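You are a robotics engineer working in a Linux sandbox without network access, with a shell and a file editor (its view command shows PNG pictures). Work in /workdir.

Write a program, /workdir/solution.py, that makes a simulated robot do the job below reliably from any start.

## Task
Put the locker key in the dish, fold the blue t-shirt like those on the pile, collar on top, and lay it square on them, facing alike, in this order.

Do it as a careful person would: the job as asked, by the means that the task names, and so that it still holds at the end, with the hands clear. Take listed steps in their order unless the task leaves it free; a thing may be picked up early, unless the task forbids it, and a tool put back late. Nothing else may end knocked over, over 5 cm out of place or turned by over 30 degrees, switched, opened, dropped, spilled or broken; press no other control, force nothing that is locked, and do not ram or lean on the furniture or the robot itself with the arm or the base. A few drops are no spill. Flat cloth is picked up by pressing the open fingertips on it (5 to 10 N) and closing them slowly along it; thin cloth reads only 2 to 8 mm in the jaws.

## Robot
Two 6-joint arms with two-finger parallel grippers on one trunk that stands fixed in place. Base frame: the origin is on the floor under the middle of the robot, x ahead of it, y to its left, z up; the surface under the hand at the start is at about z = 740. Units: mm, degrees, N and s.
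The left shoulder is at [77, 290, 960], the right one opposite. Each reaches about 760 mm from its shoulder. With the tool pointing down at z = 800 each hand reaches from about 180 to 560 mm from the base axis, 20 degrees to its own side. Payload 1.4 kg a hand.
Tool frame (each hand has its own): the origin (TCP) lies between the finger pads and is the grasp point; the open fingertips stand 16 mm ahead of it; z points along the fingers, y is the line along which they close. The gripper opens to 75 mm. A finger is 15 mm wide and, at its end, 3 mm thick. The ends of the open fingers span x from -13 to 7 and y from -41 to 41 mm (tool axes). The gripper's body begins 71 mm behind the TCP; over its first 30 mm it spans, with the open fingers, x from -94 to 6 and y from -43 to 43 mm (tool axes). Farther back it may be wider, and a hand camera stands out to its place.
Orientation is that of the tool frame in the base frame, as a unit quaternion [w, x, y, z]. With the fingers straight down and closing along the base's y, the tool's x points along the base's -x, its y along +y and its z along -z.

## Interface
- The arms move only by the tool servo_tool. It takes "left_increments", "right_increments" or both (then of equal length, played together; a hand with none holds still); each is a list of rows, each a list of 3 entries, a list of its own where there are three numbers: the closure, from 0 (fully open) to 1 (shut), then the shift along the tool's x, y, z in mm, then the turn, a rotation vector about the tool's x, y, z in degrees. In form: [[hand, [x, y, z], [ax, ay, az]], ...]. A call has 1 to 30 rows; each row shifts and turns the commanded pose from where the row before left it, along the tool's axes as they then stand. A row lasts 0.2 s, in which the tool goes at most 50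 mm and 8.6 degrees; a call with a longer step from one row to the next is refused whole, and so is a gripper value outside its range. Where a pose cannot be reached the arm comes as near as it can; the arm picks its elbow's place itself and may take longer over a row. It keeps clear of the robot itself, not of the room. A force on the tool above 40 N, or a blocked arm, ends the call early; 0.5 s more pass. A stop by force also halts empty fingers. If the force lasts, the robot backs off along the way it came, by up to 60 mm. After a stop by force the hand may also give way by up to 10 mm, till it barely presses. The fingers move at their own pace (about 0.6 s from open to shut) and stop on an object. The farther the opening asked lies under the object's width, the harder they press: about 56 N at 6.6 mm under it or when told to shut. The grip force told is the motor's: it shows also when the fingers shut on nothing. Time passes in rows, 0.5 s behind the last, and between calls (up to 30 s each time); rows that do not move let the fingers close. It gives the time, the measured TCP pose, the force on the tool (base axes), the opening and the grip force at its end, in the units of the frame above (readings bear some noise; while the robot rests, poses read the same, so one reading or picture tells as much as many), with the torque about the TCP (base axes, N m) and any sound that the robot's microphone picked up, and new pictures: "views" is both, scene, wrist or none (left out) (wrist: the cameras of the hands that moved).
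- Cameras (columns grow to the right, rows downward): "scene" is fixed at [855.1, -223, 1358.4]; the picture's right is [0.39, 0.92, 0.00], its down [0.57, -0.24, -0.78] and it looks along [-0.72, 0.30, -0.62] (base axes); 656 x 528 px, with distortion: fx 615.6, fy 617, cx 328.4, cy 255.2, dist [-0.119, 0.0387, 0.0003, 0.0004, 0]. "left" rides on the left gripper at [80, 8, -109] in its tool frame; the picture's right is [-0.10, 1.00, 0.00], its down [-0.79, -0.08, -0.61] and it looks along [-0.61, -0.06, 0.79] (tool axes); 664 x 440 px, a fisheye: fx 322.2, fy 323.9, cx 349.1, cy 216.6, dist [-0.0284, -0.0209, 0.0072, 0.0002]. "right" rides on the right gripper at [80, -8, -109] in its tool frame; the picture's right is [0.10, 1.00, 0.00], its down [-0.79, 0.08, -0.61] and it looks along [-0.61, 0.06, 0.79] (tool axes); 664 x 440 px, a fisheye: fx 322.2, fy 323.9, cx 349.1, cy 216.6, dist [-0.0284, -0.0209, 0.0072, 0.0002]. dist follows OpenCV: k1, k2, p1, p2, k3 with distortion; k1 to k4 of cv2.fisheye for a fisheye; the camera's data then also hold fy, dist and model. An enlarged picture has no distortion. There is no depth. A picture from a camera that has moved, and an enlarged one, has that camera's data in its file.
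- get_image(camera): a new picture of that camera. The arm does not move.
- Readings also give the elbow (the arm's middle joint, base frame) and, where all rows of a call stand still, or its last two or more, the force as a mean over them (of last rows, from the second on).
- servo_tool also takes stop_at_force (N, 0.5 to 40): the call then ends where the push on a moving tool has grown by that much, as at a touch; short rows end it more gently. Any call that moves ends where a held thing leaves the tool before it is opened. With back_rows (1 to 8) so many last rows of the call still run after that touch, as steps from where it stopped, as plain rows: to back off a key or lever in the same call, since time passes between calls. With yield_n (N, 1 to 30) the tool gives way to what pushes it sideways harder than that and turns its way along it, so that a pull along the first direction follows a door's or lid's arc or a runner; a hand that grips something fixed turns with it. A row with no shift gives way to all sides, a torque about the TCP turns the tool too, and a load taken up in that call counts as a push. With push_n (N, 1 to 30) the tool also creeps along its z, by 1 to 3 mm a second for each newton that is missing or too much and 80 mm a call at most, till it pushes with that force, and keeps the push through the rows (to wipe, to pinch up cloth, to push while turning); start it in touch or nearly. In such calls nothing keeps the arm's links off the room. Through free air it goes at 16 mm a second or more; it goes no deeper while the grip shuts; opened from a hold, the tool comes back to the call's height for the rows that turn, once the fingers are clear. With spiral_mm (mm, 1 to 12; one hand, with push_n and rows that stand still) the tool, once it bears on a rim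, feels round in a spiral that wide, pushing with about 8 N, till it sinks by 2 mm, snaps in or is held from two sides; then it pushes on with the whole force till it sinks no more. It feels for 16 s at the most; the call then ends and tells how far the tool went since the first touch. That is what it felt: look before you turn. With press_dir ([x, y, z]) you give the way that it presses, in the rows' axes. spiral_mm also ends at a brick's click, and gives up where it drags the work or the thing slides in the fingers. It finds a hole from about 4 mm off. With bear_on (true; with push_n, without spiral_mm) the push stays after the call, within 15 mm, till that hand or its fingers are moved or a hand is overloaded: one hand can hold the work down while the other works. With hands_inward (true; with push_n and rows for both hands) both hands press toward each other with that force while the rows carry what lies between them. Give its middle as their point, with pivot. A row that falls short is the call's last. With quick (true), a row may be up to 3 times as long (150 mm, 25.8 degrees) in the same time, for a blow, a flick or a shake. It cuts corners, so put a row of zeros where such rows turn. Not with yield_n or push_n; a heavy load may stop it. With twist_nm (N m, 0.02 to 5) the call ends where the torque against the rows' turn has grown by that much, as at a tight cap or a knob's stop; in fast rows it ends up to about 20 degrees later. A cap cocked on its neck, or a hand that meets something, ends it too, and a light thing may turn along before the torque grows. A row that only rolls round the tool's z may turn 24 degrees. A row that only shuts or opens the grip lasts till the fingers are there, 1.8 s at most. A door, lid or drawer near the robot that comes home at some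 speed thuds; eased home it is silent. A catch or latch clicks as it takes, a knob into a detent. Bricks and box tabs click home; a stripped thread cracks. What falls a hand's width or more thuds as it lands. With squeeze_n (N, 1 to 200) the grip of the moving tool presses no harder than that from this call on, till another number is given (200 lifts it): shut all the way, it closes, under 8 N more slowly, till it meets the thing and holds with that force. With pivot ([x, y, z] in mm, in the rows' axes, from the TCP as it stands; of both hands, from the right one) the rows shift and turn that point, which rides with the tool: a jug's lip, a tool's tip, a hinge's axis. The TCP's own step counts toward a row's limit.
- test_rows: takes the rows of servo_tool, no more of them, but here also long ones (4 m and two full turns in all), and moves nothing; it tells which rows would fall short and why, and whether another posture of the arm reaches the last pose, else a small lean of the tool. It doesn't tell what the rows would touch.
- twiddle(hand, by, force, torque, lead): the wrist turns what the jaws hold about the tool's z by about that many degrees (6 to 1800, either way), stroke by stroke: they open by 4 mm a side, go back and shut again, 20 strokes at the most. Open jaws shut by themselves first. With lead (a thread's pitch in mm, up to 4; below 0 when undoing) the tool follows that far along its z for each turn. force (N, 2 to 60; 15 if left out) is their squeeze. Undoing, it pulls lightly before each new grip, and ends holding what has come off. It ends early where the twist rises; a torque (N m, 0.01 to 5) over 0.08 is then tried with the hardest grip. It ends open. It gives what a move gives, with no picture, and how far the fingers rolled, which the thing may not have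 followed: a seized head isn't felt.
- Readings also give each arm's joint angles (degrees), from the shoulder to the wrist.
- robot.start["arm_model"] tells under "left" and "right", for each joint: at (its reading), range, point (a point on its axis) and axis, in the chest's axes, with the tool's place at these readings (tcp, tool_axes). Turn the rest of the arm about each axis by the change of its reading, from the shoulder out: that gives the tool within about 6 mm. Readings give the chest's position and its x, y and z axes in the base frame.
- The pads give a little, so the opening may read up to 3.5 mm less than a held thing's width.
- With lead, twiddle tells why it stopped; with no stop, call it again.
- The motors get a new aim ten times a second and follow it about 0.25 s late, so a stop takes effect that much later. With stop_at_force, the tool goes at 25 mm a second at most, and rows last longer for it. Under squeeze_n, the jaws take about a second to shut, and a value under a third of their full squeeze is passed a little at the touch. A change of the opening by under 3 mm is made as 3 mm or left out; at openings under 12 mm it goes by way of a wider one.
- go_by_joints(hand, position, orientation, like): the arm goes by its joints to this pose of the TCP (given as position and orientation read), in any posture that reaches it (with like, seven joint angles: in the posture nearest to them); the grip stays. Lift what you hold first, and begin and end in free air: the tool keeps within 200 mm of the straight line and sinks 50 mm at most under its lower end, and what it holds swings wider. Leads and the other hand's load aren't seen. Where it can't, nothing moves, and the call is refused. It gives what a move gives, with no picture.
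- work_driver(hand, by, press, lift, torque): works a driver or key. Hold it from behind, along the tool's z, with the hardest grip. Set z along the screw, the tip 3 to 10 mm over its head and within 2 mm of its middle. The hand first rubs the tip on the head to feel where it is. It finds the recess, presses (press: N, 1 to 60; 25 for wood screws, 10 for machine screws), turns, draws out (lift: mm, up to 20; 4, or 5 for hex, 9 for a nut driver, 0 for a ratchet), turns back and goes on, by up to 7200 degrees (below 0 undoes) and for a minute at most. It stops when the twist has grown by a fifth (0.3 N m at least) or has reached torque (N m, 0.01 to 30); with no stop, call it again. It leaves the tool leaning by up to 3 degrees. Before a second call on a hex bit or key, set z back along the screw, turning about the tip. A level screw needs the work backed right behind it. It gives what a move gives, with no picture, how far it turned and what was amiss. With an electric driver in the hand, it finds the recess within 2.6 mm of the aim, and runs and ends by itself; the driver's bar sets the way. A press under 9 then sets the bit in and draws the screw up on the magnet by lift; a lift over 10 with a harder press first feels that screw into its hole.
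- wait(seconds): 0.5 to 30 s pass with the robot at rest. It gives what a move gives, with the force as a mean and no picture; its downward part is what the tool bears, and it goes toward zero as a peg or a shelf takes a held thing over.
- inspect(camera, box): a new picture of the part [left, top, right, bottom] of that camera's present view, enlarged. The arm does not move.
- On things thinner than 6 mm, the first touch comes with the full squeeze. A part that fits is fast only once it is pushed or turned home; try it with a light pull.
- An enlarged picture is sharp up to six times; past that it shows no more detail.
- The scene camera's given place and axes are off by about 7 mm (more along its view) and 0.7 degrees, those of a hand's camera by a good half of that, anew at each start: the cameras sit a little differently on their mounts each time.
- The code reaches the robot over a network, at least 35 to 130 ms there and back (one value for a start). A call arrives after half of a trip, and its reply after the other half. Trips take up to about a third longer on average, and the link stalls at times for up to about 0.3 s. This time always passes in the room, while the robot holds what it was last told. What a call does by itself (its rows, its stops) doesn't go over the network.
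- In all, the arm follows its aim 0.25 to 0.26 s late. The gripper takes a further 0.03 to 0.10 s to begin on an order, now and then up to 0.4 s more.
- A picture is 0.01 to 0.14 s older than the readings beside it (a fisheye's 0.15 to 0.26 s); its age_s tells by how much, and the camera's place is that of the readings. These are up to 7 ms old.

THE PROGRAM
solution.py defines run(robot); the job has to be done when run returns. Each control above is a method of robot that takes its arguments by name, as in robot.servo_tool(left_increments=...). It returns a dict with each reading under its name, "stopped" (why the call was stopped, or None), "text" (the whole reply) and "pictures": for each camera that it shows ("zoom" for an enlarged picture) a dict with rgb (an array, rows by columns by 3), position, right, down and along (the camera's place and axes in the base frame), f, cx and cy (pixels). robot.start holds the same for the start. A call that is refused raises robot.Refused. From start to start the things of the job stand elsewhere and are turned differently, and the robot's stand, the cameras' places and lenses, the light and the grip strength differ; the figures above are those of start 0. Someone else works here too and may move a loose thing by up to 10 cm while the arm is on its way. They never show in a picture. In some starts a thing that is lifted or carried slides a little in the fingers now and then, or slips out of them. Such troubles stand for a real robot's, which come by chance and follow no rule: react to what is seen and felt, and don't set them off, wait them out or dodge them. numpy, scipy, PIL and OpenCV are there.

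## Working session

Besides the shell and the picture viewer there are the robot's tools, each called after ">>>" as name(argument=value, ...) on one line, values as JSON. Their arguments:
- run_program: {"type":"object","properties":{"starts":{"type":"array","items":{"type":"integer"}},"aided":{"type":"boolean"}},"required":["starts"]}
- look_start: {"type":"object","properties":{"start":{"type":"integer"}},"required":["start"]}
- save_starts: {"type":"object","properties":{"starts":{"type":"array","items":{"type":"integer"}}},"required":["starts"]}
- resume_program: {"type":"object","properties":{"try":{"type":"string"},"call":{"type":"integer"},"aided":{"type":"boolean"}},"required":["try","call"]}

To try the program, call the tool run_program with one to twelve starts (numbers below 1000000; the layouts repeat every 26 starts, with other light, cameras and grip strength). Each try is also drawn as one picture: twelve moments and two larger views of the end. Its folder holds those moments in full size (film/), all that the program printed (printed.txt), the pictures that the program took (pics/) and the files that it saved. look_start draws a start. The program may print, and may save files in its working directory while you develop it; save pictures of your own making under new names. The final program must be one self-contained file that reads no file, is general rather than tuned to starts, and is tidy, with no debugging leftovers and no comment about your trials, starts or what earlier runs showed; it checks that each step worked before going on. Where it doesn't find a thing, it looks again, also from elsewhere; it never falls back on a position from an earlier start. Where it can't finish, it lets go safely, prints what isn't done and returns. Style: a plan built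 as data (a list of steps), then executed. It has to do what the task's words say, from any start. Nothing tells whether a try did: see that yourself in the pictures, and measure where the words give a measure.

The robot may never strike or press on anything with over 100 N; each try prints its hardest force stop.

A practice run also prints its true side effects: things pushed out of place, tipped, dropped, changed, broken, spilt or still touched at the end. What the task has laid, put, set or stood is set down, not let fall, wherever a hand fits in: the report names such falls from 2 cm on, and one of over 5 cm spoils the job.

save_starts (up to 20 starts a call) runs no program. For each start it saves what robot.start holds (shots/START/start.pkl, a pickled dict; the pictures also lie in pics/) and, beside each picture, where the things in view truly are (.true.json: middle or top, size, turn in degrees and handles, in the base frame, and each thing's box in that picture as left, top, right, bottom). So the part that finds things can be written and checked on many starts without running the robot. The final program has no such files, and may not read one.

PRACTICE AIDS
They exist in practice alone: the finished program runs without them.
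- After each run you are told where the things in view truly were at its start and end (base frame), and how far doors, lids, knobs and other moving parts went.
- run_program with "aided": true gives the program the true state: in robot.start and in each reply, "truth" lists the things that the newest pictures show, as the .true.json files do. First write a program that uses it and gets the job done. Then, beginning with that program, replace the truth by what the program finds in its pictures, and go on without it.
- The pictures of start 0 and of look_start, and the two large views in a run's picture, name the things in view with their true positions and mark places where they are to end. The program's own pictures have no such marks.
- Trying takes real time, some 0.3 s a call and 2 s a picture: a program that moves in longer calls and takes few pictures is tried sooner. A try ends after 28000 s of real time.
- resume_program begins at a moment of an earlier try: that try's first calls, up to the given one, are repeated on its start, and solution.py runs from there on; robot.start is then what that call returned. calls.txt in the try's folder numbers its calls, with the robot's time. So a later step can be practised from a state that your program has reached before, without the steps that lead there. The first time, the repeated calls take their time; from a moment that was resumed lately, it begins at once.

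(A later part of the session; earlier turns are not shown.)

View /workdir/view/s.png

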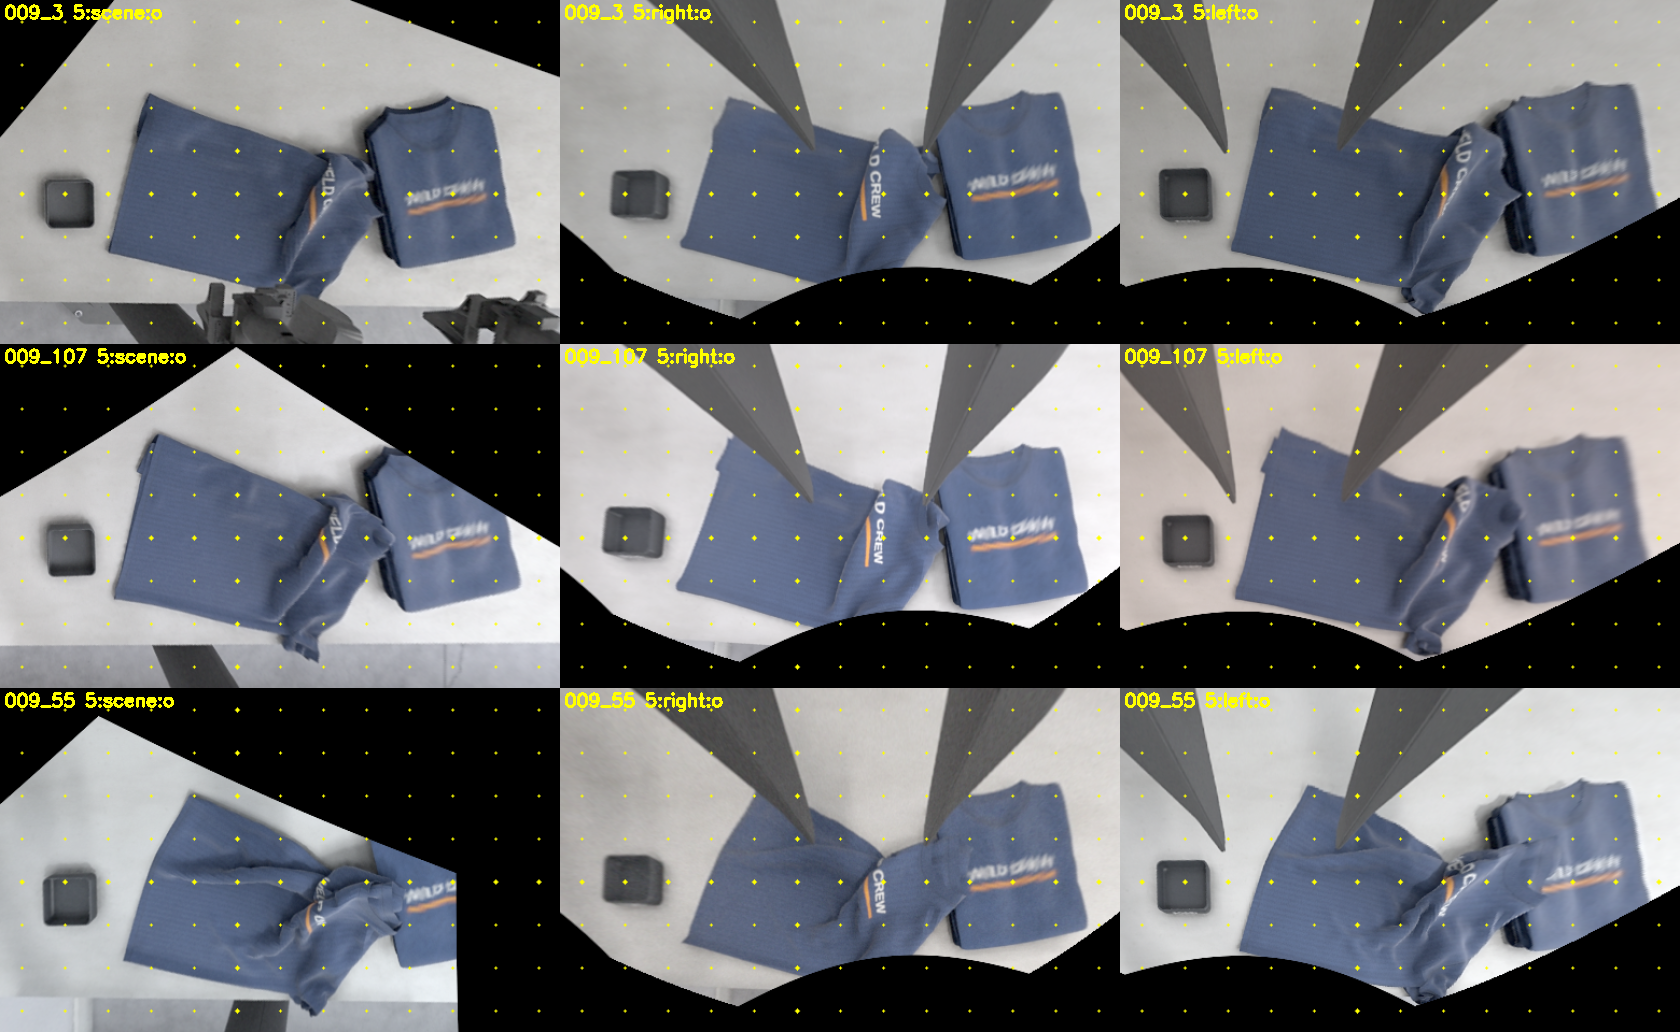

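```bash
cd /workdir; ls; ls dev runs | head -100; cat dev/lib.py
```

```text
__pycache__
dev
pics
runs
shots
solution.py
start0
view
dev:
e1.py
e2.py
e3.py
e4.py
kin.py
lib.py
mk.sh
mont.py
ortho0.py
show.py
t.py
v.py

runs:
002_start1
004_start24
005_start3
006_start22
006_start3
007_start3
008_start29
008_start3
008_start55
008_start81
009_start107
009_start133
009_start159
009_start185
009_start211
009_start237
009_start263
009_start289
009_start29
009_start3
009_start55
009_start81
import numpy as np, cv2, time, pickle
from scipy.spatial.transform import Rotation as Rot
np.set_printoptions(precision=1,suppress=True,linewidth=160)
HANDS=('left','right'); SIDE={'left':1,'right':-1}
TABLE=740.
def vec(*a): return np.array(a,float)
def unit(v):
    v=np.asarray(v,float); return v/(np.linalg.norm(v)+1e-12)
def R_of(q): return Rot.from_quat([q[1],q[2],q[3],q[0]]).as_matrix()
def rot(axis,deg): return Rot.from_rotvec(unit(axis)*np.radians(deg)).as_matrix()
DOWN=np.diag([-1.,1,-1])
X,Y,Z=np.eye(3)
def ori(yaw=0,tilt=0,roll=0):
    """fingers lean by tilt toward heading yaw; roll turns the hand about the vertical before leaning"""
    return rot(Z,yaw)@rot(Y,-tilt)@rot(Z,roll)@DOWN
LO=vec(-148,-88,2,-88,2,-118); HI=vec(173,118,175,88,178,118)
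def ik(h,p,R):
    """joint angles (6) and the spare reach in mm"""
    s=SIDE[h]; w=np.asarray(p)-166.3*R[:,2]-44*R[:,0]-vec(60,300*s,960)
    az=np.arctan2(w[1],w[0]); e=vec(np.cos(az),np.sin(az),0); n=np.cross(Z,e)
    z=R[:,2]; u=unit(z-(z@n)*n); side=np.degrees(np.arcsin(np.clip(z@n,-1,1)))
    w=w-74*u; r,hh=w@e-20,w[2]; d=np.hypot(r,hh); L1,L2=264.,252.24
    dd=np.clip(d,30,L1+L2-1e-6)
    a=np.arctan2(hh,r)+np.arccos((L1*L1+dd*dd-L2*L2)/(2*L1*dd))
    b=a-np.arccos(np.clip((dd*dd-L1*L1-L2*L2)/(2*L1*L2),-1,1))
    q2=90-np.degrees(a); fore=np.degrees(b)-13.76
    q3=90-fore-q2
    q4=(fore-np.degrees(np.arctan2(u[2],u@e))+180)%360-180
    x0=np.cross(n,u); y0=np.cross(z,x0)
    q6=np.degrees(np.arctan2(R[:,0]@y0,R[:,0]@x0))
    return vec(-s*np.degrees(az),q2,q3,q4,90+s*side,-s*q6),L1+L2-d
def margin(h,p,R):
    q,sp=ik(h,p,R); return min((q-LO).min(),(HI-q).min(),sp/2)
def azim(h,p): return np.degrees(np.arctan2(p[1]-300*SIDE[h],p[0]-60))
def project(c,P):
    d=P-c['position'];x=d@c['right'];y=d@c['down'];z=d@c['along']
    k=c.get('dist')
    if c.get('model')=='fisheye':
        r=np.hypot(x,y)+1e-9;th=np.arctan2(r,z);t2=th*th
        s=th*(1+t2*(k[0]+t2*(k[1]+t2*(k[2]+t2*k[3]))))/r
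        return c['f']*x*s+c['cx'],c['fy']*y*s+c['cy'],th<1.08
    x=x/z;y=y/z;r2=x*x+y*y
    if k is None: k=np.zeros(5)
    s=1+r2*(k[0]+r2*(k[1]+r2*k[4]))
    return c['f']*(x*s+2*k[2]*x*y+k[3]*(r2+2*x*x))+c['cx'],c.get('fy',c['f'])*(y*s+k[2]*(r2+2*y*y)+2*k[3]*x*y)+c['cy'],(z>0)&(r2<1)
def slerp(R0,R1,t): return R0@Rot.from_rotvec(Rot.from_matrix(R0.T@R1).as_rotvec()*t).as_matrix()
def angle(R0,R1): return np.degrees(Rot.from_matrix(R0.T@R1).magnitude())
def dbg(*a):
    with open('dbg.txt','a') as f: print(*a,file=f)
class Bot:
    def __init__(s,robot):
        s.r=robot; s.last=robot.start; s.log=[robot.start]; s.n=0
        s.cmd={h:s.pose(h) for h in HANDS}
        s.g={h:(1. if s.last[h+'_finger_gap']<20 else 0.) for h in HANDS}
    def pose(s,h): return np.array(s.last[h+'_position']),R_of(s.last[h+'_orientation'])
    def note(s,r,tag=''):
        s.last=r; s.n+=1; r['cmd']=dict(s.cmd); s.log.append(r)
        out=f"#{s.n} t={r['t']} {tag}"
        for h in HANDS:
            p,R=s.pose(h)
            out+=f" | {h[0]} {p} e{p-s.cmd[h][0]} {angle(R,s.cmd[h][1]):.1f} F{np.array(r[h+'_contact_force'])} g{r[h+'_finger_gap']}"
        dbg(out, r['stopped'] or '', [l for l in r['text'].split('\n') if not l.startswith(('t:','left_','right_','chest','left joints','right joints'))] or '')
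    def play(s,paths,tag='',**kw):
        n=max(len(v) for v in paths.values())
        for i0 in range(0,n,30):
            a={}
            for h,path in paths.items():
                p,R=s.cmd[h]; rows=[]
                for i in range(i0,min(n,i0+30)):
                    p1,R1,g=path[min(i,len(path)-1)]
                    if margin(h,p1,R1)<0: dbg('UNREACH',h,p1,ik(h,p1,R1))
                    rows.append([float(g),(R.T@(p1-p)).tolist(),np.degrees(Rot.from_matrix(R.T@R1).as_rotvec()).tolist()])
                    p,R=p1,R1
                s.cmd[h]=(p,R); s.g[h]=g; a[h+'_increments']=rows
            k=dict(kw)
            if i0+30<n: k.pop('views',None)
            t0=time.time()
            r=s.r.servo_tool(**a,**k); s.note(r,tag+f' ({time.time()-t0:.1f}s)')
            if r['stopped']: break
        return r
    def path(s,goals,step=40,turn=7,n=None):
        """goals: hand -> list of (p,R[,g]); all lists equally long"""
        out={h:[] for h in goals}; cur={h:(*s.cmd[h],s.g[h]) for h in goals}
        for i in range(len(next(iter(goals.values())))):
            tg={h:(np.array(v[i][0],float),v[i][1],v[i][2] if len(v[i])>2 else cur[h][2]) for h,v in goals.items()}
            m=n or int(np.ceil(max(max(np.linalg.norm(tg[h][0]-cur[h][0])/step,angle(tg[h][1],cur[h][1])/turn,1) for h in goals)))
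            for h in goals:
                for j in range(1,m+1):
                    t=j/m; out[h].append((cur[h][0]*(1-t)+tg[h][0]*t,slerp(cur[h][1],tg[h][1],t),cur[h][2]*(1-t)+tg[h][2]*t))
            cur=tg
        return out
    def go(s,left=None,right=None,step=40,turn=7,n=None,tag='',**kw):
        goals={h:(v if isinstance(v,list) else [v]) for h,v in(('left',left),('right',right)) if v is not None}
        return s.play(s.path(goals,step,turn,n),tag,**kw)
    def save(s): pickle.dump(s.log,open('log.pkl','wb'))

    def sync(s,h): s.cmd[h]=s.pose(h)
    def truth(s):
        for t in s.last.get('truth',[]):
            if t['name']=='blue t-shirt': return t
    def hold(s,hands,g,n,**kw):
        return s.play(s.path({h:[(*s.cmd[h],g)] for h in hands},n=n),**kw)
def fk(h,q):
    """tool pose, and each joint's point and axis"""
    s=SIDE[h]
    pts=[vec(60,300*s,920),vec(80,300*s,960),vec(80,300*s,1224),vec(325,300*s,1284),vec(325,300*s,1210),vec(325,300*s,1174)]
    axs=[-s*Z,Y,Y,Y,s*X,s*Z]; R=np.eye(3); t=np.zeros(3); out=[]
    for p,a,d in zip(pts,axs,np.asarray(q)-vec(0,0,90,90,90,0)):
        out.append((R@p+t,R@a)); Ri=rot(a,d); t=t+R@(p-Ri@p); R=R@Ri
    return R@vec(281,300*s,1043.7)+t,R@DOWN,out
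def jac(h,q,at=None):
    p,R,js=fk(h,q); p=p if at is None else at
    return np.array([np.r_[np.cross(a,p-o)/1000,a] for o,a in js]).T
def joints(r,h): return np.delete(np.array(r[h+'_joint angles']),2)
def ikv(h,p,R):
    s=SIDE[h]; z=R[...,2]; x=R[...,0]; w=p-166.3*z-44*x-vec(60,300*s,960)
    az=np.arctan2(w[...,1],w[...,0]); e=np.stack([np.cos(az),np.sin(az),0*az],-1); n=np.cross(Z,e)
    dot=lambda a,b:(a*b).sum(-1)
    zn=dot(z,n); u=z-zn[...,None]*n; u/=np.linalg.norm(u,axis=-1,keepdims=True)+1e-9
    w=w-74*u; r,hh=dot(w,e)-20,w[...,2]; d=np.hypot(r,hh); L1,L2=264.,252.24
    dd=np.clip(d,30,L1+L2-1e-6)
    a=np.arctan2(hh,r)+np.arccos((L1*L1+dd*dd-L2*L2)/(2*L1*dd))
    b=a-np.arccos(np.clip((dd*dd-L1*L1-L2*L2)/(2*L1*L2),-1,1))
    q2=90-np.degrees(a); fore=np.degrees(b)-13.76
    q4=(fore-np.degrees(np.arctan2(u[...,2],dot(u,e)))+180)%360-180
    x0=np.cross(n,u); y0=np.cross(z,x0)
    q=np.stack([-s*np.degrees(az),q2,90-fore-q2,q4,90+s*np.degrees(np.arcsin(np.clip(zn,-1,1))),-s*np.degrees(np.arctan2(dot(x,y0),dot(x,x0)))],-1)
    return np.minimum(np.minimum(q-LO,HI-q).min(-1),(L1+L2-d)/2)
TILTS=np.arange(-20,136,2.5); GP=12.
def leaned(h,pt,roll,tilt):
    a=np.radians(azim(h,pt)); t=np.radians(np.asarray(tilt,float))
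    R=Rot.from_rotvec(t[...,None]*vec(np.sin(a),-np.cos(a),0)).as_matrix()@rot(Z,roll)@DOWN
    return pt-GP*R[...,2],R
def best_tilt(h,pt,roll,want=0,m=5):
    mg=ikv(h,*leaned(h,pt,roll,TILTS))
    ok=mg>=min(m,mg.max()-.3)
    return TILTS[ok][np.argmin(abs(TILTS[ok]-want))]
K=vec(78,78,78,35,13,13)
def pressed(h,p,R,F):
    q,_=ik(h,p,R); dq=np.degrees(jac(h,q,p+16*R[:,2])[:3].T@np.asarray(F,float)/K)
    return fk(h,q-dq)[:2]
class Bot2(Bot):
    """waypoints: (point, roll[, grip[, wanted tilt]])"""
    def init(s):
        s.at={h:(s.cmd[h][0]+GP*s.cmd[h][1][:,2],0.,0.) for h in HANDS}; return s
    def rows(s,goals,step=40):
        pts={h:[] for h in goals}; cur={h:(*s.at[h][:2],s.g[h],s.at[h][2]) for h in goals}
        for i in range(len(next(iter(goals.values())))):
            tg={}
            for h,v in goals.items():
                w=v[i]; pt=np.array(w[0],float); tg[h]=(pt,w[1],w[2] if len(w)>2 and w[2] is not None else cur[h][2],best_tilt(h,pt,w[1],w[3] if len(w)>3 else 0))
            st=step[i] if isinstance(step,list) else step
            m=int(np.ceil(max(max(np.linalg.norm(tg[h][0]-cur[h][0])/st,angle(leaned(h,*tg[h][:2],tg[h][3])[1],leaned(h,*cur[h][:2],cur[h][3])[1])/7.5,1) for h in goals)))
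            for h in goals:
                for j in range(1,m+1):
                    t=j/m; pt,ro,g,ti=[a*(1-t)+b*t for a,b in zip(cur[h],tg[h])]
                    if ikv(h,*leaned(h,pt,ro,ti))<3: ti=best_tilt(h,pt,ro,ti,3.5)
                    pts[h].append((*leaned(h,pt,ro,ti),g))
            cur=tg
        for h in goals: s.at[h]=(cur[h][0],cur[h][1],cur[h][3])
        return pts
    def split(s,paths):
        return s.path(paths,step=49.5,turn=8.5)
    def mv(s,left=None,right=None,step=40,tag='',**kw):
        goals={h:(v if isinstance(v,list) else [v]) for h,v in(('left',left),('right',right)) if v is not None}
        return s.play(s.split(s.rows(goals,step)),tag,**kw)
    def pinch(s,spots,F=6,nclose=5,**kw):
        """spots: hand -> (point on the support, roll)"""
        paths={}
        for h,(pt,roll) in spots.items():
            pt=np.array(pt,float)+4*Z; t=best_tilt(h,pt,roll); p,R=leaned(h,pt,roll,t); g=s.g[h]
            pp,Rp=pressed(h,p,R,F*Z); p0=s.cmd[h][0]
            path=[(p0+(p+12*Z-p0)*k/3,R,g) for k in(1,2,3)]+[(p+(pp-p)*k/2,slerp(R,Rp,k/2),g) for k in(0,1,2)]+[(pp+.2*Z,Rp,g)]
            path+=[(pp+.2*Z*(k%2==0),Rp,g+(1-g)*k/nclose) for k in range(1,nclose+1)]+[(pp+.2*Z*(k%2==0),Rp,1) for k in range(nclose+1,nclose+2)]
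            paths[h]=path; s.at[h]=(pt,roll,t)
        return s.play(s.split(paths),'pinch',**kw)
```

```bash
cd /workdir; cat dev/e4.py; cat dev/v.py; cat dev/show.py; cat dev/mk.sh
```

```text
import os
def run(robot):
    b=Bot2(robot).init(); n=int(os.getcwd().split('start')[-1]); v=n//26
    L=vec(300,255,740); Rr=vec([345,355,360][v//4],[5,5,0][v//4],740)
    b.mv((L+70*Z,-90,.35),(Rr+70*Z,90,[.35,.2,.1][v//4]))
    b.pinch({'left':(L,-90),'right':(Rr,90)})
    dbg(b.truth())
    b.mv([(L+60*Z,-90),(vec(380,260,1000),-90,1,30),(vec(500,240,1380),-90,1,100)],[(Rr+vec(-20,-40,60),90),(vec(380,-200,1000),90,1,30),(vec(450,-245,1380),90,1,100)],step=45,views='scene')
    dbg(b.truth())
    Le=vec(380,280,765); Re=vec(235,-185,765); d=vec(.95,-.31,0)
    k=v%4
    if k==0: W=[(360,385),(0,0)]
    if k==1: W=[(360,280),(200,120),(0,0)]
    if k==2: W=[(200,600),(360,450),(150,150),(0,0)]
    if k==3: W=[(200,600),(360,400),(60,250),(0,0)]
    off=[vec(0,0,0)]*4
    if k==2: off=[vec(0,-150,0),vec(-60,-60,0),vec(0,0,0),vec(0,0,0)]
    b.mv([(Le+d*a+z*Z+o,-90) for (a,z),o in zip(W,off)],[(Re+d*a+z*Z+o,90) for (a,z),o in zip(W,off)],step=40)
    b.mv([(Le+.5*Z,-90,0),(Le+vec(0,0,150),-90),(vec(380,200,1010),0,0,5)],[(Re+.5*Z,90,0),(Re+vec(0,0,150),90),(vec(380,-200,1010),0,0,5)],step=45,views='both')
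    dbg(b.truth())
    b.save()
import sys,glob,pickle,re; sys.path.insert(0,'/workdir/dev')
from show import *
exec(open('/workdir/dev/lib.py').read())
def ortho(c,z=742,res=2.5,box=(150,950,-750,550),grid=True):
    xs=np.arange(box[1],box[0],-res);ys=np.arange(box[3],box[2],-res)
    XX,YY=np.meshgrid(xs,ys,indexing='ij')
    u,v,ok=project(c,np.dstack([XX,YY,np.full_like(XX,z)]))
    u[~ok]=-9
    im=cv2.remap(c['rgb'],u.astype('f4'),v.astype('f4'),cv2.INTER_LINEAR)
    im=(255*(im/255.)**0.65).astype('u1')
    if grid:
        for x in range(200,box[1],100):
            for y in range(-900,1000,100):
                cv2.circle(im,(int((box[3]-y)/res),int((box[1]-x)/res)),2 if y==0 or x==500 else 1,(255,255,0),-1)
    return im
def runs(tag): return sorted(glob.glob(f'/workdir/runs/{tag}*'),key=lambda d:(d.split('/')[-1][:3],int(re.findall(r'\d+',d)[-1])))
def gam(im): return (255*(im/255.)**0.65).astype('u1')
if __name__=='__main__':
    # v.py tag cols width idx:cam[:o] ...
    ims=[];lab=[]
    for tag in sys.argv[1].split(','):
      for d in runs(tag):
        try: log=pickle.load(open(d+'/log.pkl','rb'))
        except Exception as e: print(d,e); continue
        for spec in sys.argv[4:]:
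            s=spec.split(':')
            try: c=log[int(s[0])]['pictures'][s[1]]
            except Exception: print('missing',d,spec); continue
            ims.append(ortho(c) if len(s)>2 else gam(c['rgb'])); lab.append(d.split('/')[-1].replace('start','')+' '+spec)
    sheet(ims,'/workdir/view/s.png',int(sys.argv[2]),int(sys.argv[3]),lab)
import sys,pickle,numpy as np,cv2
from PIL import Image
def sheet(ims,name,cols=3,w=520,labels=None):
    out=[]
    h=max(int(i.shape[0]*w/i.shape[1]) for i in ims)
    for k,i in enumerate(ims):
        j=np.zeros((h,w,3),'u1');r=cv2.resize(i,(w,int(i.shape[0]*w/i.shape[1])),interpolation=cv2.INTER_AREA);j[:len(r)]=r
        if labels: cv2.putText(j,str(labels[k]),(4,18),0,.6,(255,255,0),2)
        out.append(j)
    while len(out)%cols: out.append(out[0]*0)
    Image.fromarray(np.vstack([np.hstack(out[i:i+cols]) for i in range(0,len(out),cols)])).save(name)
if __name__=='__main__':
    import glob,os
    run=sys.argv[1];cols=int(sys.argv[2]);w=int(sys.argv[3])
    fs=[]
    for pat in sys.argv[4:]: fs+=sorted(glob.glob(f'/workdir/runs/{run}/{pat}.png'))
    sheet([np.array(Image.open(f).convert('RGB')) for f in fs],'/workdir/view/s.png',cols,w,[os.path.basename(f)[:-4] for f in fs])
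    print(len(fs))
#!/bin/bash
cd /workdir; cat dev/lib.py "$@" > solution.py; python3 -m py_compile solution.py; date
```

View /workdir/start0/pics/000_scene.png

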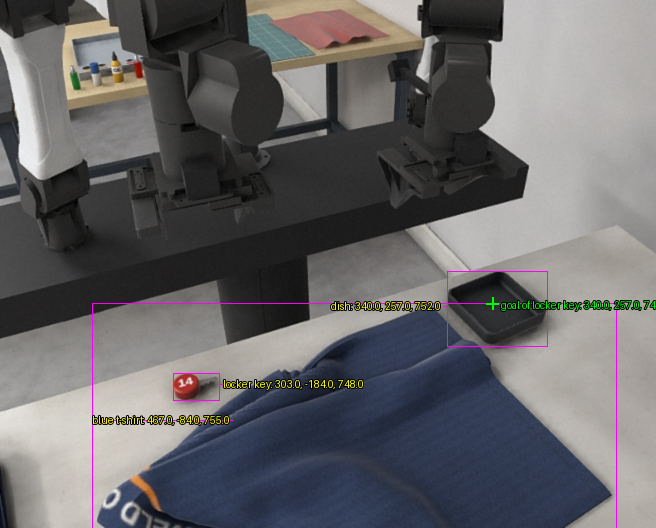

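```bash
cd /workdir; ls runs/009_start3 runs/009_start3/film runs/009_start3/pics; cat runs/009_start3/dbg.txt | cut -c1-420; python3 dev/v.py 009_start3,009_start107,009_start211 3 520 4:scene -1:left:o -1:right:o
```

```text
runs/009_start3:
calls.txt
dbg.txt
film
film.png
log.pkl
pics
printed.txt
solution.py

runs/009_start3/film:
00_0s.png
01_0s.png
02_8s.png
03_8s.png
04_12s.png
05_12s.png
06_17s.png
07_17s.png
08_22s.png
09_22s.png
10_23s.png
11_23s.png

runs/009_start3/pics:
000_left.json
000_left.png
000_right.json
000_right.png
000_scene.json
000_scene.png
004_scene.json
004_scene.png
007_left.json
007_left.png
007_right.json
007_right.png
007_scene.json
007_scene.png
#1 t=3.5  (1.9s) | l [301.2 256.3 821.3] e[ 1.2  1.3 -0.7] 0.6 F[ 1.6  0.3 -0.7] g48.0 | r [345.6   3.2 825.8] e[ 0.6 -1.8  3.8] 0.8 F[-3.8 -3.7  0.4] g48.0  
#2 t=7.6 pinch (34.1s) | l [306.8 254.8 757.4] e[14.7  0.3  6.8] 3.1 F[-0.4  0.5  7. ] g3.9 | r [350.3   6.  762. ] e[13.5  7.6 20.9] 3.6 F[-0.5 -2.   7.5] g4.8  
{'name': 'blue t-shirt', 'centre': [463.0, 17.0, 754.0], 'corners': [[648.0, 304.0, 742.0], [307.0, 277.0, 743.0], [450.0, -214.0, 773.0], [492.0, -209.0, 783.0]], 'top_z': 803.0, 'own_corners': [[648.0, 304.0, 742.0], [306.0, 275.0, 743.0], [359.0, 13.0, 740.0], [561.0, 31.0, 741.0]], 'lies_open': 0.38, 'neck': [450.0, -70.0, 774.0]}
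#3 t=11.9  (60.4s) | l [ 489.4  229.6 1366.1] e[  1.1 -12.  -11.8] 3.3 F[-3.8 -1.8 -6.8] g3.9 | r [ 443.6 -235.3 1358.5] e[  5.3  11.4 -19.4] 4.5 F[-3.1  2.4 -6.6] g4.5  
{'name': 'blue t-shirt', 'centre': [484.0, -81.0, 1111.0], 'corners': [[517.0, 264.0, 916.0], [416.0, -295.0, 1090.0], [481.0, -309.0, 979.0], [536.0, 261.0, 953.0]], 'top_z': 1384.0, 'own_corners': [[530.0, 264.0, 912.0], [509.0, 239.0, 1361.0], [445.0, -176.0, 1340.0], [490.0, -142.0, 750.0]], 'lies_open': 0.12, 'neck': [460.0, -315.0, 1039.0]}
#4 t=17.2  (67.9s) | l [383.8 270.5 779.2] e[ 3.8 -9.5  2.2] 2.0 F[ 0.7 -2.   1.3] g3.0 | r [ 248.4 -175.7  780.6] e[13.4  9.3  3.6] 3.6 F[1.1 1.6 2.4] g4.2  
#5 t=22.5  (32.9s) | l [ 378.9  201.8 1019.9] e[ 0.4  1.3 -2. ] 0.4 F[-0.9  1.  -0.3] g75.0 | r [ 377.  -199.2 1021.8] e[-1.5  1.3 -0.1] 0.9 F[-6.2 -1.4 -4.4] g75.0  
{'name': 'blue t-shirt', 'centre': [483.0, -71.0, 752.0], 'corners': [[360.0, 292.0, 742.0], [214.0, -156.0, 748.0], [568.0, -301.0, 769.0], [737.0, 201.0, 743.0]], 'top_z': 808.0, 'own_corners': [[645.0, 230.0, 742.0], [360.0, 292.0, 742.0], [288.0, -109.0, 741.0], [475.0, -140.0, 741.0]], 'lies_open': 0.56, 'neck': [518.0, -292.0, 745.0]}
missing /workdir/runs/009_start3 4:scene
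missing /workdir/runs/009_start107 4:scene
missing /workdir/runs/009_start211 4:scene
```

View /workdir/view/s.png

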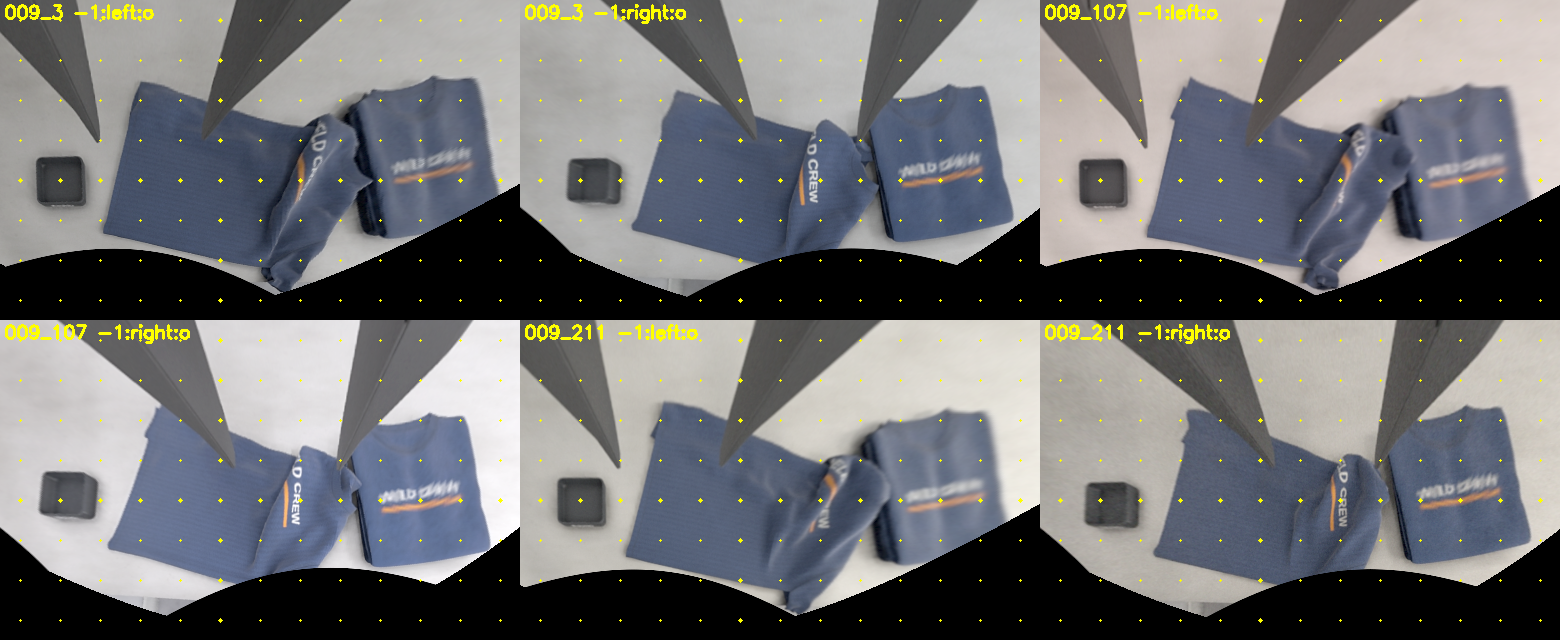

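View /workdir/runs/009_start3/film.png

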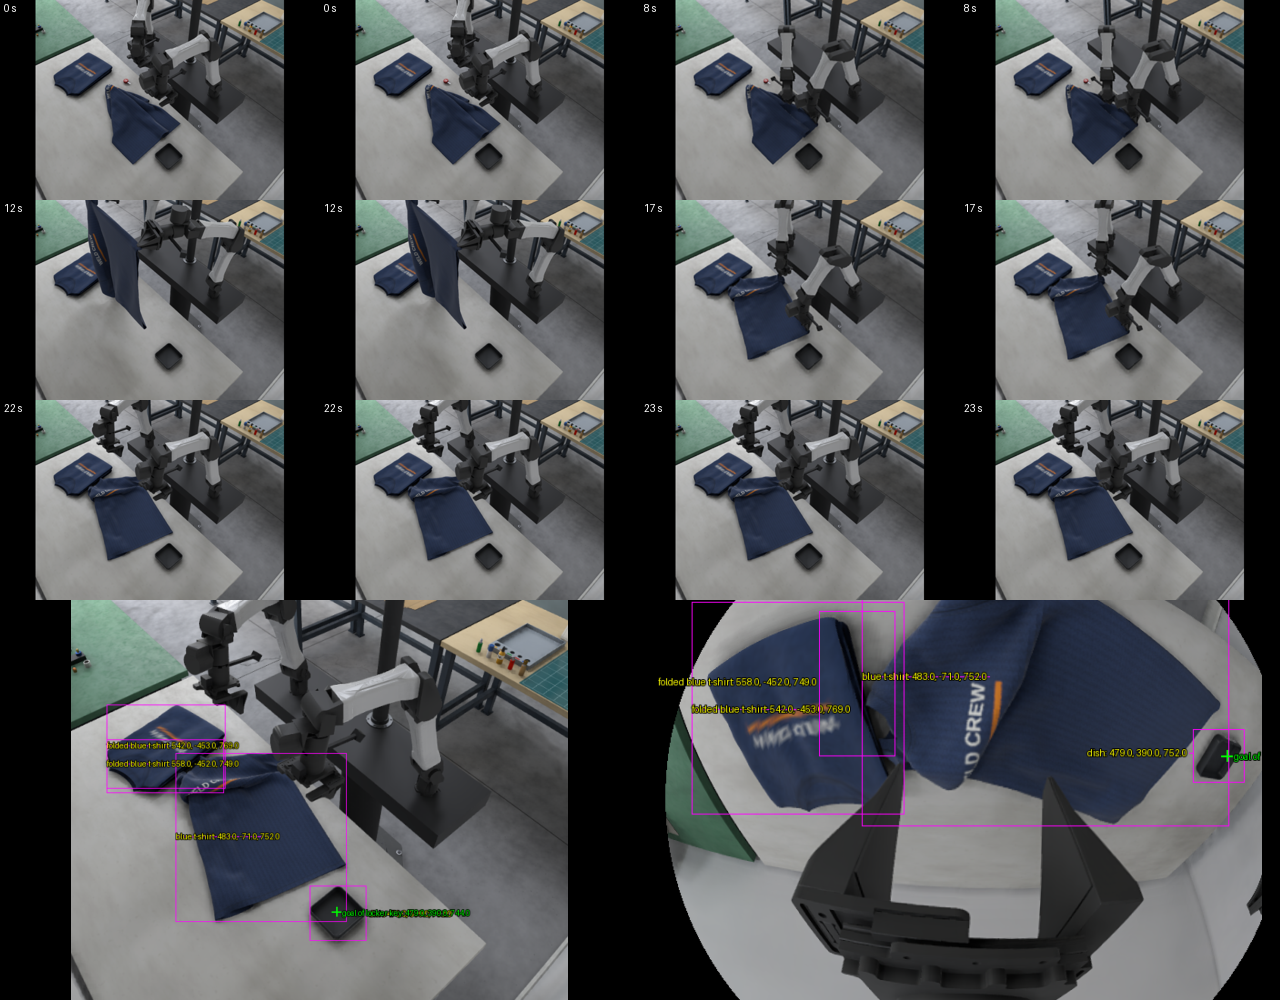

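```bash
cd /workdir; python3 - <<'E'
import json,glob
for s in range(26):
    T={}
    for f in glob.glob(f'shots/{s}/pics/*.true.json'):
        j=json.load(open(f))
        j=j if isinstance(j,list) else j.get('things',j)
        for t in j: T[t['name']]=t
    if s==0:
        for k,t in T.items(): print(k,t)
    print(s,[(k[:8],[int(x) for x in (t.get('centre') or t.get('middle') or t.get('top'))[:2]],t.get('turn',t.get('yaw'))) for k,t in T.items()])
E
```

```text
locker key {'name': 'locker key', 'centre': [303.0, -184.0, 748.0], 'size': [58.0, 34.0, 17.0], 'yaw': 86.0, 'tilt': 0, 'foot_top_z': [740.0, 757.0], 'box': [97, 114, 132, 147]}
dish {'name': 'dish', 'centre': [340.0, 257.0, 752.0], 'size': [110.0, 110.0, 25.0], 'yaw': -86.0, 'tilt': 0, 'foot_top_z': [740.0, 765.0], 'box': [411, 61, 524, 176]}
blue t-shirt {'name': 'blue t-shirt', 'centre': [467.0, -84.0, 755.0], 'corners': [[648.0, 204.0, 742.0], [287.0, 176.0, 742.0], [454.0, -315.0, 773.0], [496.0, -310.0, 783.0]], 'top_z': 803.0, 'own_corners': [[648.0, 204.0, 742.0], [287.0, 176.0, 742.0], [372.0, -88.0, 741.0], [561.0, -69.0, 741.0]], 'lies_open': 0.39, 'neck': [453.0, -171.0, 772.0], 'box': [95, 71, 406, 306]}
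0 [('locker k', [303, -184], 86.0), ('dish', [340, 257], -86.0), ('blue t-s', [467, -84], None)]
1 [('locker k', [396, -120], 91.0), ('dish', [476, 432], -119.0), ('blue t-s', [567, 16], None), ('folded b', [574, -445], -94.0)]
2 [('locker k', [317, -45], 85.0), ('dish', [401, 455], -107.0), ('blue t-s', [467, 66], None), ('folded b', [493, -374], -90.0)]
3 [('locker k', [339, -194], 101.0), ('dish', [479, 390], -88.0), ('blue t-s', [467, 16], None)]
4 [('locker k', [389, -299], 89.0), ('dish', [459, 266], -112.0), ('blue t-s', [517, -84], None), ('folded b', [564, -535], -87.0)]
5 [('locker k', [374, -308], 45.0), ('dish', [470, 252], -90.0), ('blue t-s', [517, -84], None), ('folded b', [555, -529], -92.0)]
6 [('locker k', [361, -160], 70.0), ('dish', [474, 393], -54.0), ('blue t-s', [517, 16], None), ('folded b', [640, -413], -87.0)]
7 [('locker k', [302, -99], 104.0), ('dish', [357, 350], -92.0), ('blue t-s', [467, 16], None), ('folded b', [491, -405], -86.0)]
8 [('locker k', [373, -114], 94.0), ('dish', [476, 399], -116.0), ('blue t-s', [517, 16], None)]
9 [('locker k', [435, -188], 86.0), ('dish', [456, 374], -128.0), ('blue t-s', [567, 16], None)]
10 [('locker k', [404, -329], 101.0), ('dish', [443, 231], -91.0), ('blue t-s', [517, -134], None)]
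11 [('locker k', [320, -144], 106.0), ('dish', [393, 340], -109.0), ('blue t-s', [467, -34], None)]
12 [('locker k', [392, -179], 34.0), ('dish', [454, 433], -121.0), ('blue t-s', [517, 16], None)]
13 [('locker k', [300, -273], 57.0), ('dish', [384, 335], -73.0), ('blue t-s', [467, -34], None)]
14 [('locker k', [284, -292], 101.0), ('dish', [279, 343], -88.0), ('blue t-s', [417, -84], None), ('folded b', [509, -550], -104.0)]
15 [('locker k', [269, -183], 41.0), ('dish', [319, 377], -122.0), ('blue t-s', [417, 16], None)]
16 [('locker k', [367, -302], 67.0), ('dish', [380, 266], -117.0), ('blue t-s', [467, -84], None), ('folded b', [494, -545], -91.0)]
17 [('locker k', [405, -176], 88.0), ('dish', [511, 437], -70.0), ('blue t-s', [517, 16], None)]
18 [('locker k', [302, -183], 50.0), ('dish', [321, 424], -95.0), ('blue t-s', [467, 16], None), ('folded b', [573, -401], -92.0)]
19 [('locker k', [304, -68], 62.0), ('dish', [342, 449], -121.0), ('blue t-s', [467, 66], None)]
20 [('locker k', [343, -171], 64.0), ('dish', [427, 377], -120.0), ('blue t-s', [517, 16], None)]
21 [('locker k', [289, -116], 91.0), ('dish', [354, 405], -62.0), ('blue t-s', [417, 16], None)]
22 [('locker k', [291, -192], 66.0), ('dish', [380, 447], -77.0), ('blue t-s', [467, 16], None), ('folded b', [488, -428], -97.0)]
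23 [('locker k', [374, -274], 87.0), ('dish', [371, 250], -88.0), ('blue t-s', [517, -84], None)]
24 [('locker k', [328, -306], 100.0), ('dish', [479, 326], -75.0), ('blue t-s', [467, -84], None), ('folded b', [558, -530], -85.0)]
25 [('locker k', [364, -252], 86.0), ('dish', [462, 310], -61.0), ('blue t-s', [517, -84], None), ('folded b', [523, -555], -93.0)]
```

```bash
cd /workdir; python3 dev/v.py 009 4 420 3:scene; python3 - <<'E'
import pickle,glob
for d in sorted(glob.glob('/workdir/runs/009*')):
    l=pickle.load(open(d+'/log.pkl','rb')); c=l[0]['pictures']['scene']; print(d[-8:],[int(x) for x in c['position']],[round(float(x),2) for x in c['along']],round(c['f']))
E
```

```text
start107 [937, 494, 1405] [-0.65, -0.4, -0.64] 518
start133 [884, 358, 1544] [-0.57, -0.27, -0.77] 543
start159 [953, 90, 1530] [-0.7, 0.02, -0.71] 560
start185 [472, -611, 1425] [-0.14, 0.76, -0.64] 552
start211 [817, 103, 1648] [-0.56, -0.0, -0.83] 562
start237 [866, 379, 1551] [-0.55, -0.29, -0.78] 536
start263 [905, 379, 1514] [-0.6, -0.29, -0.75] 543
start289 [926, 314, 1595] [-0.62, -0.22, -0.76] 538
_start29 [556, -797, 1407] [-0.19, 0.83, -0.52] 645
9_start3 [843, 748, 1827] [-0.42, -0.49, -0.77] 592
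_start55 [937, -193, 1475] [-0.68, 0.3, -0.67] 527
_start81 [773, 326, 1642] [-0.49, -0.25, -0.84] 471
```

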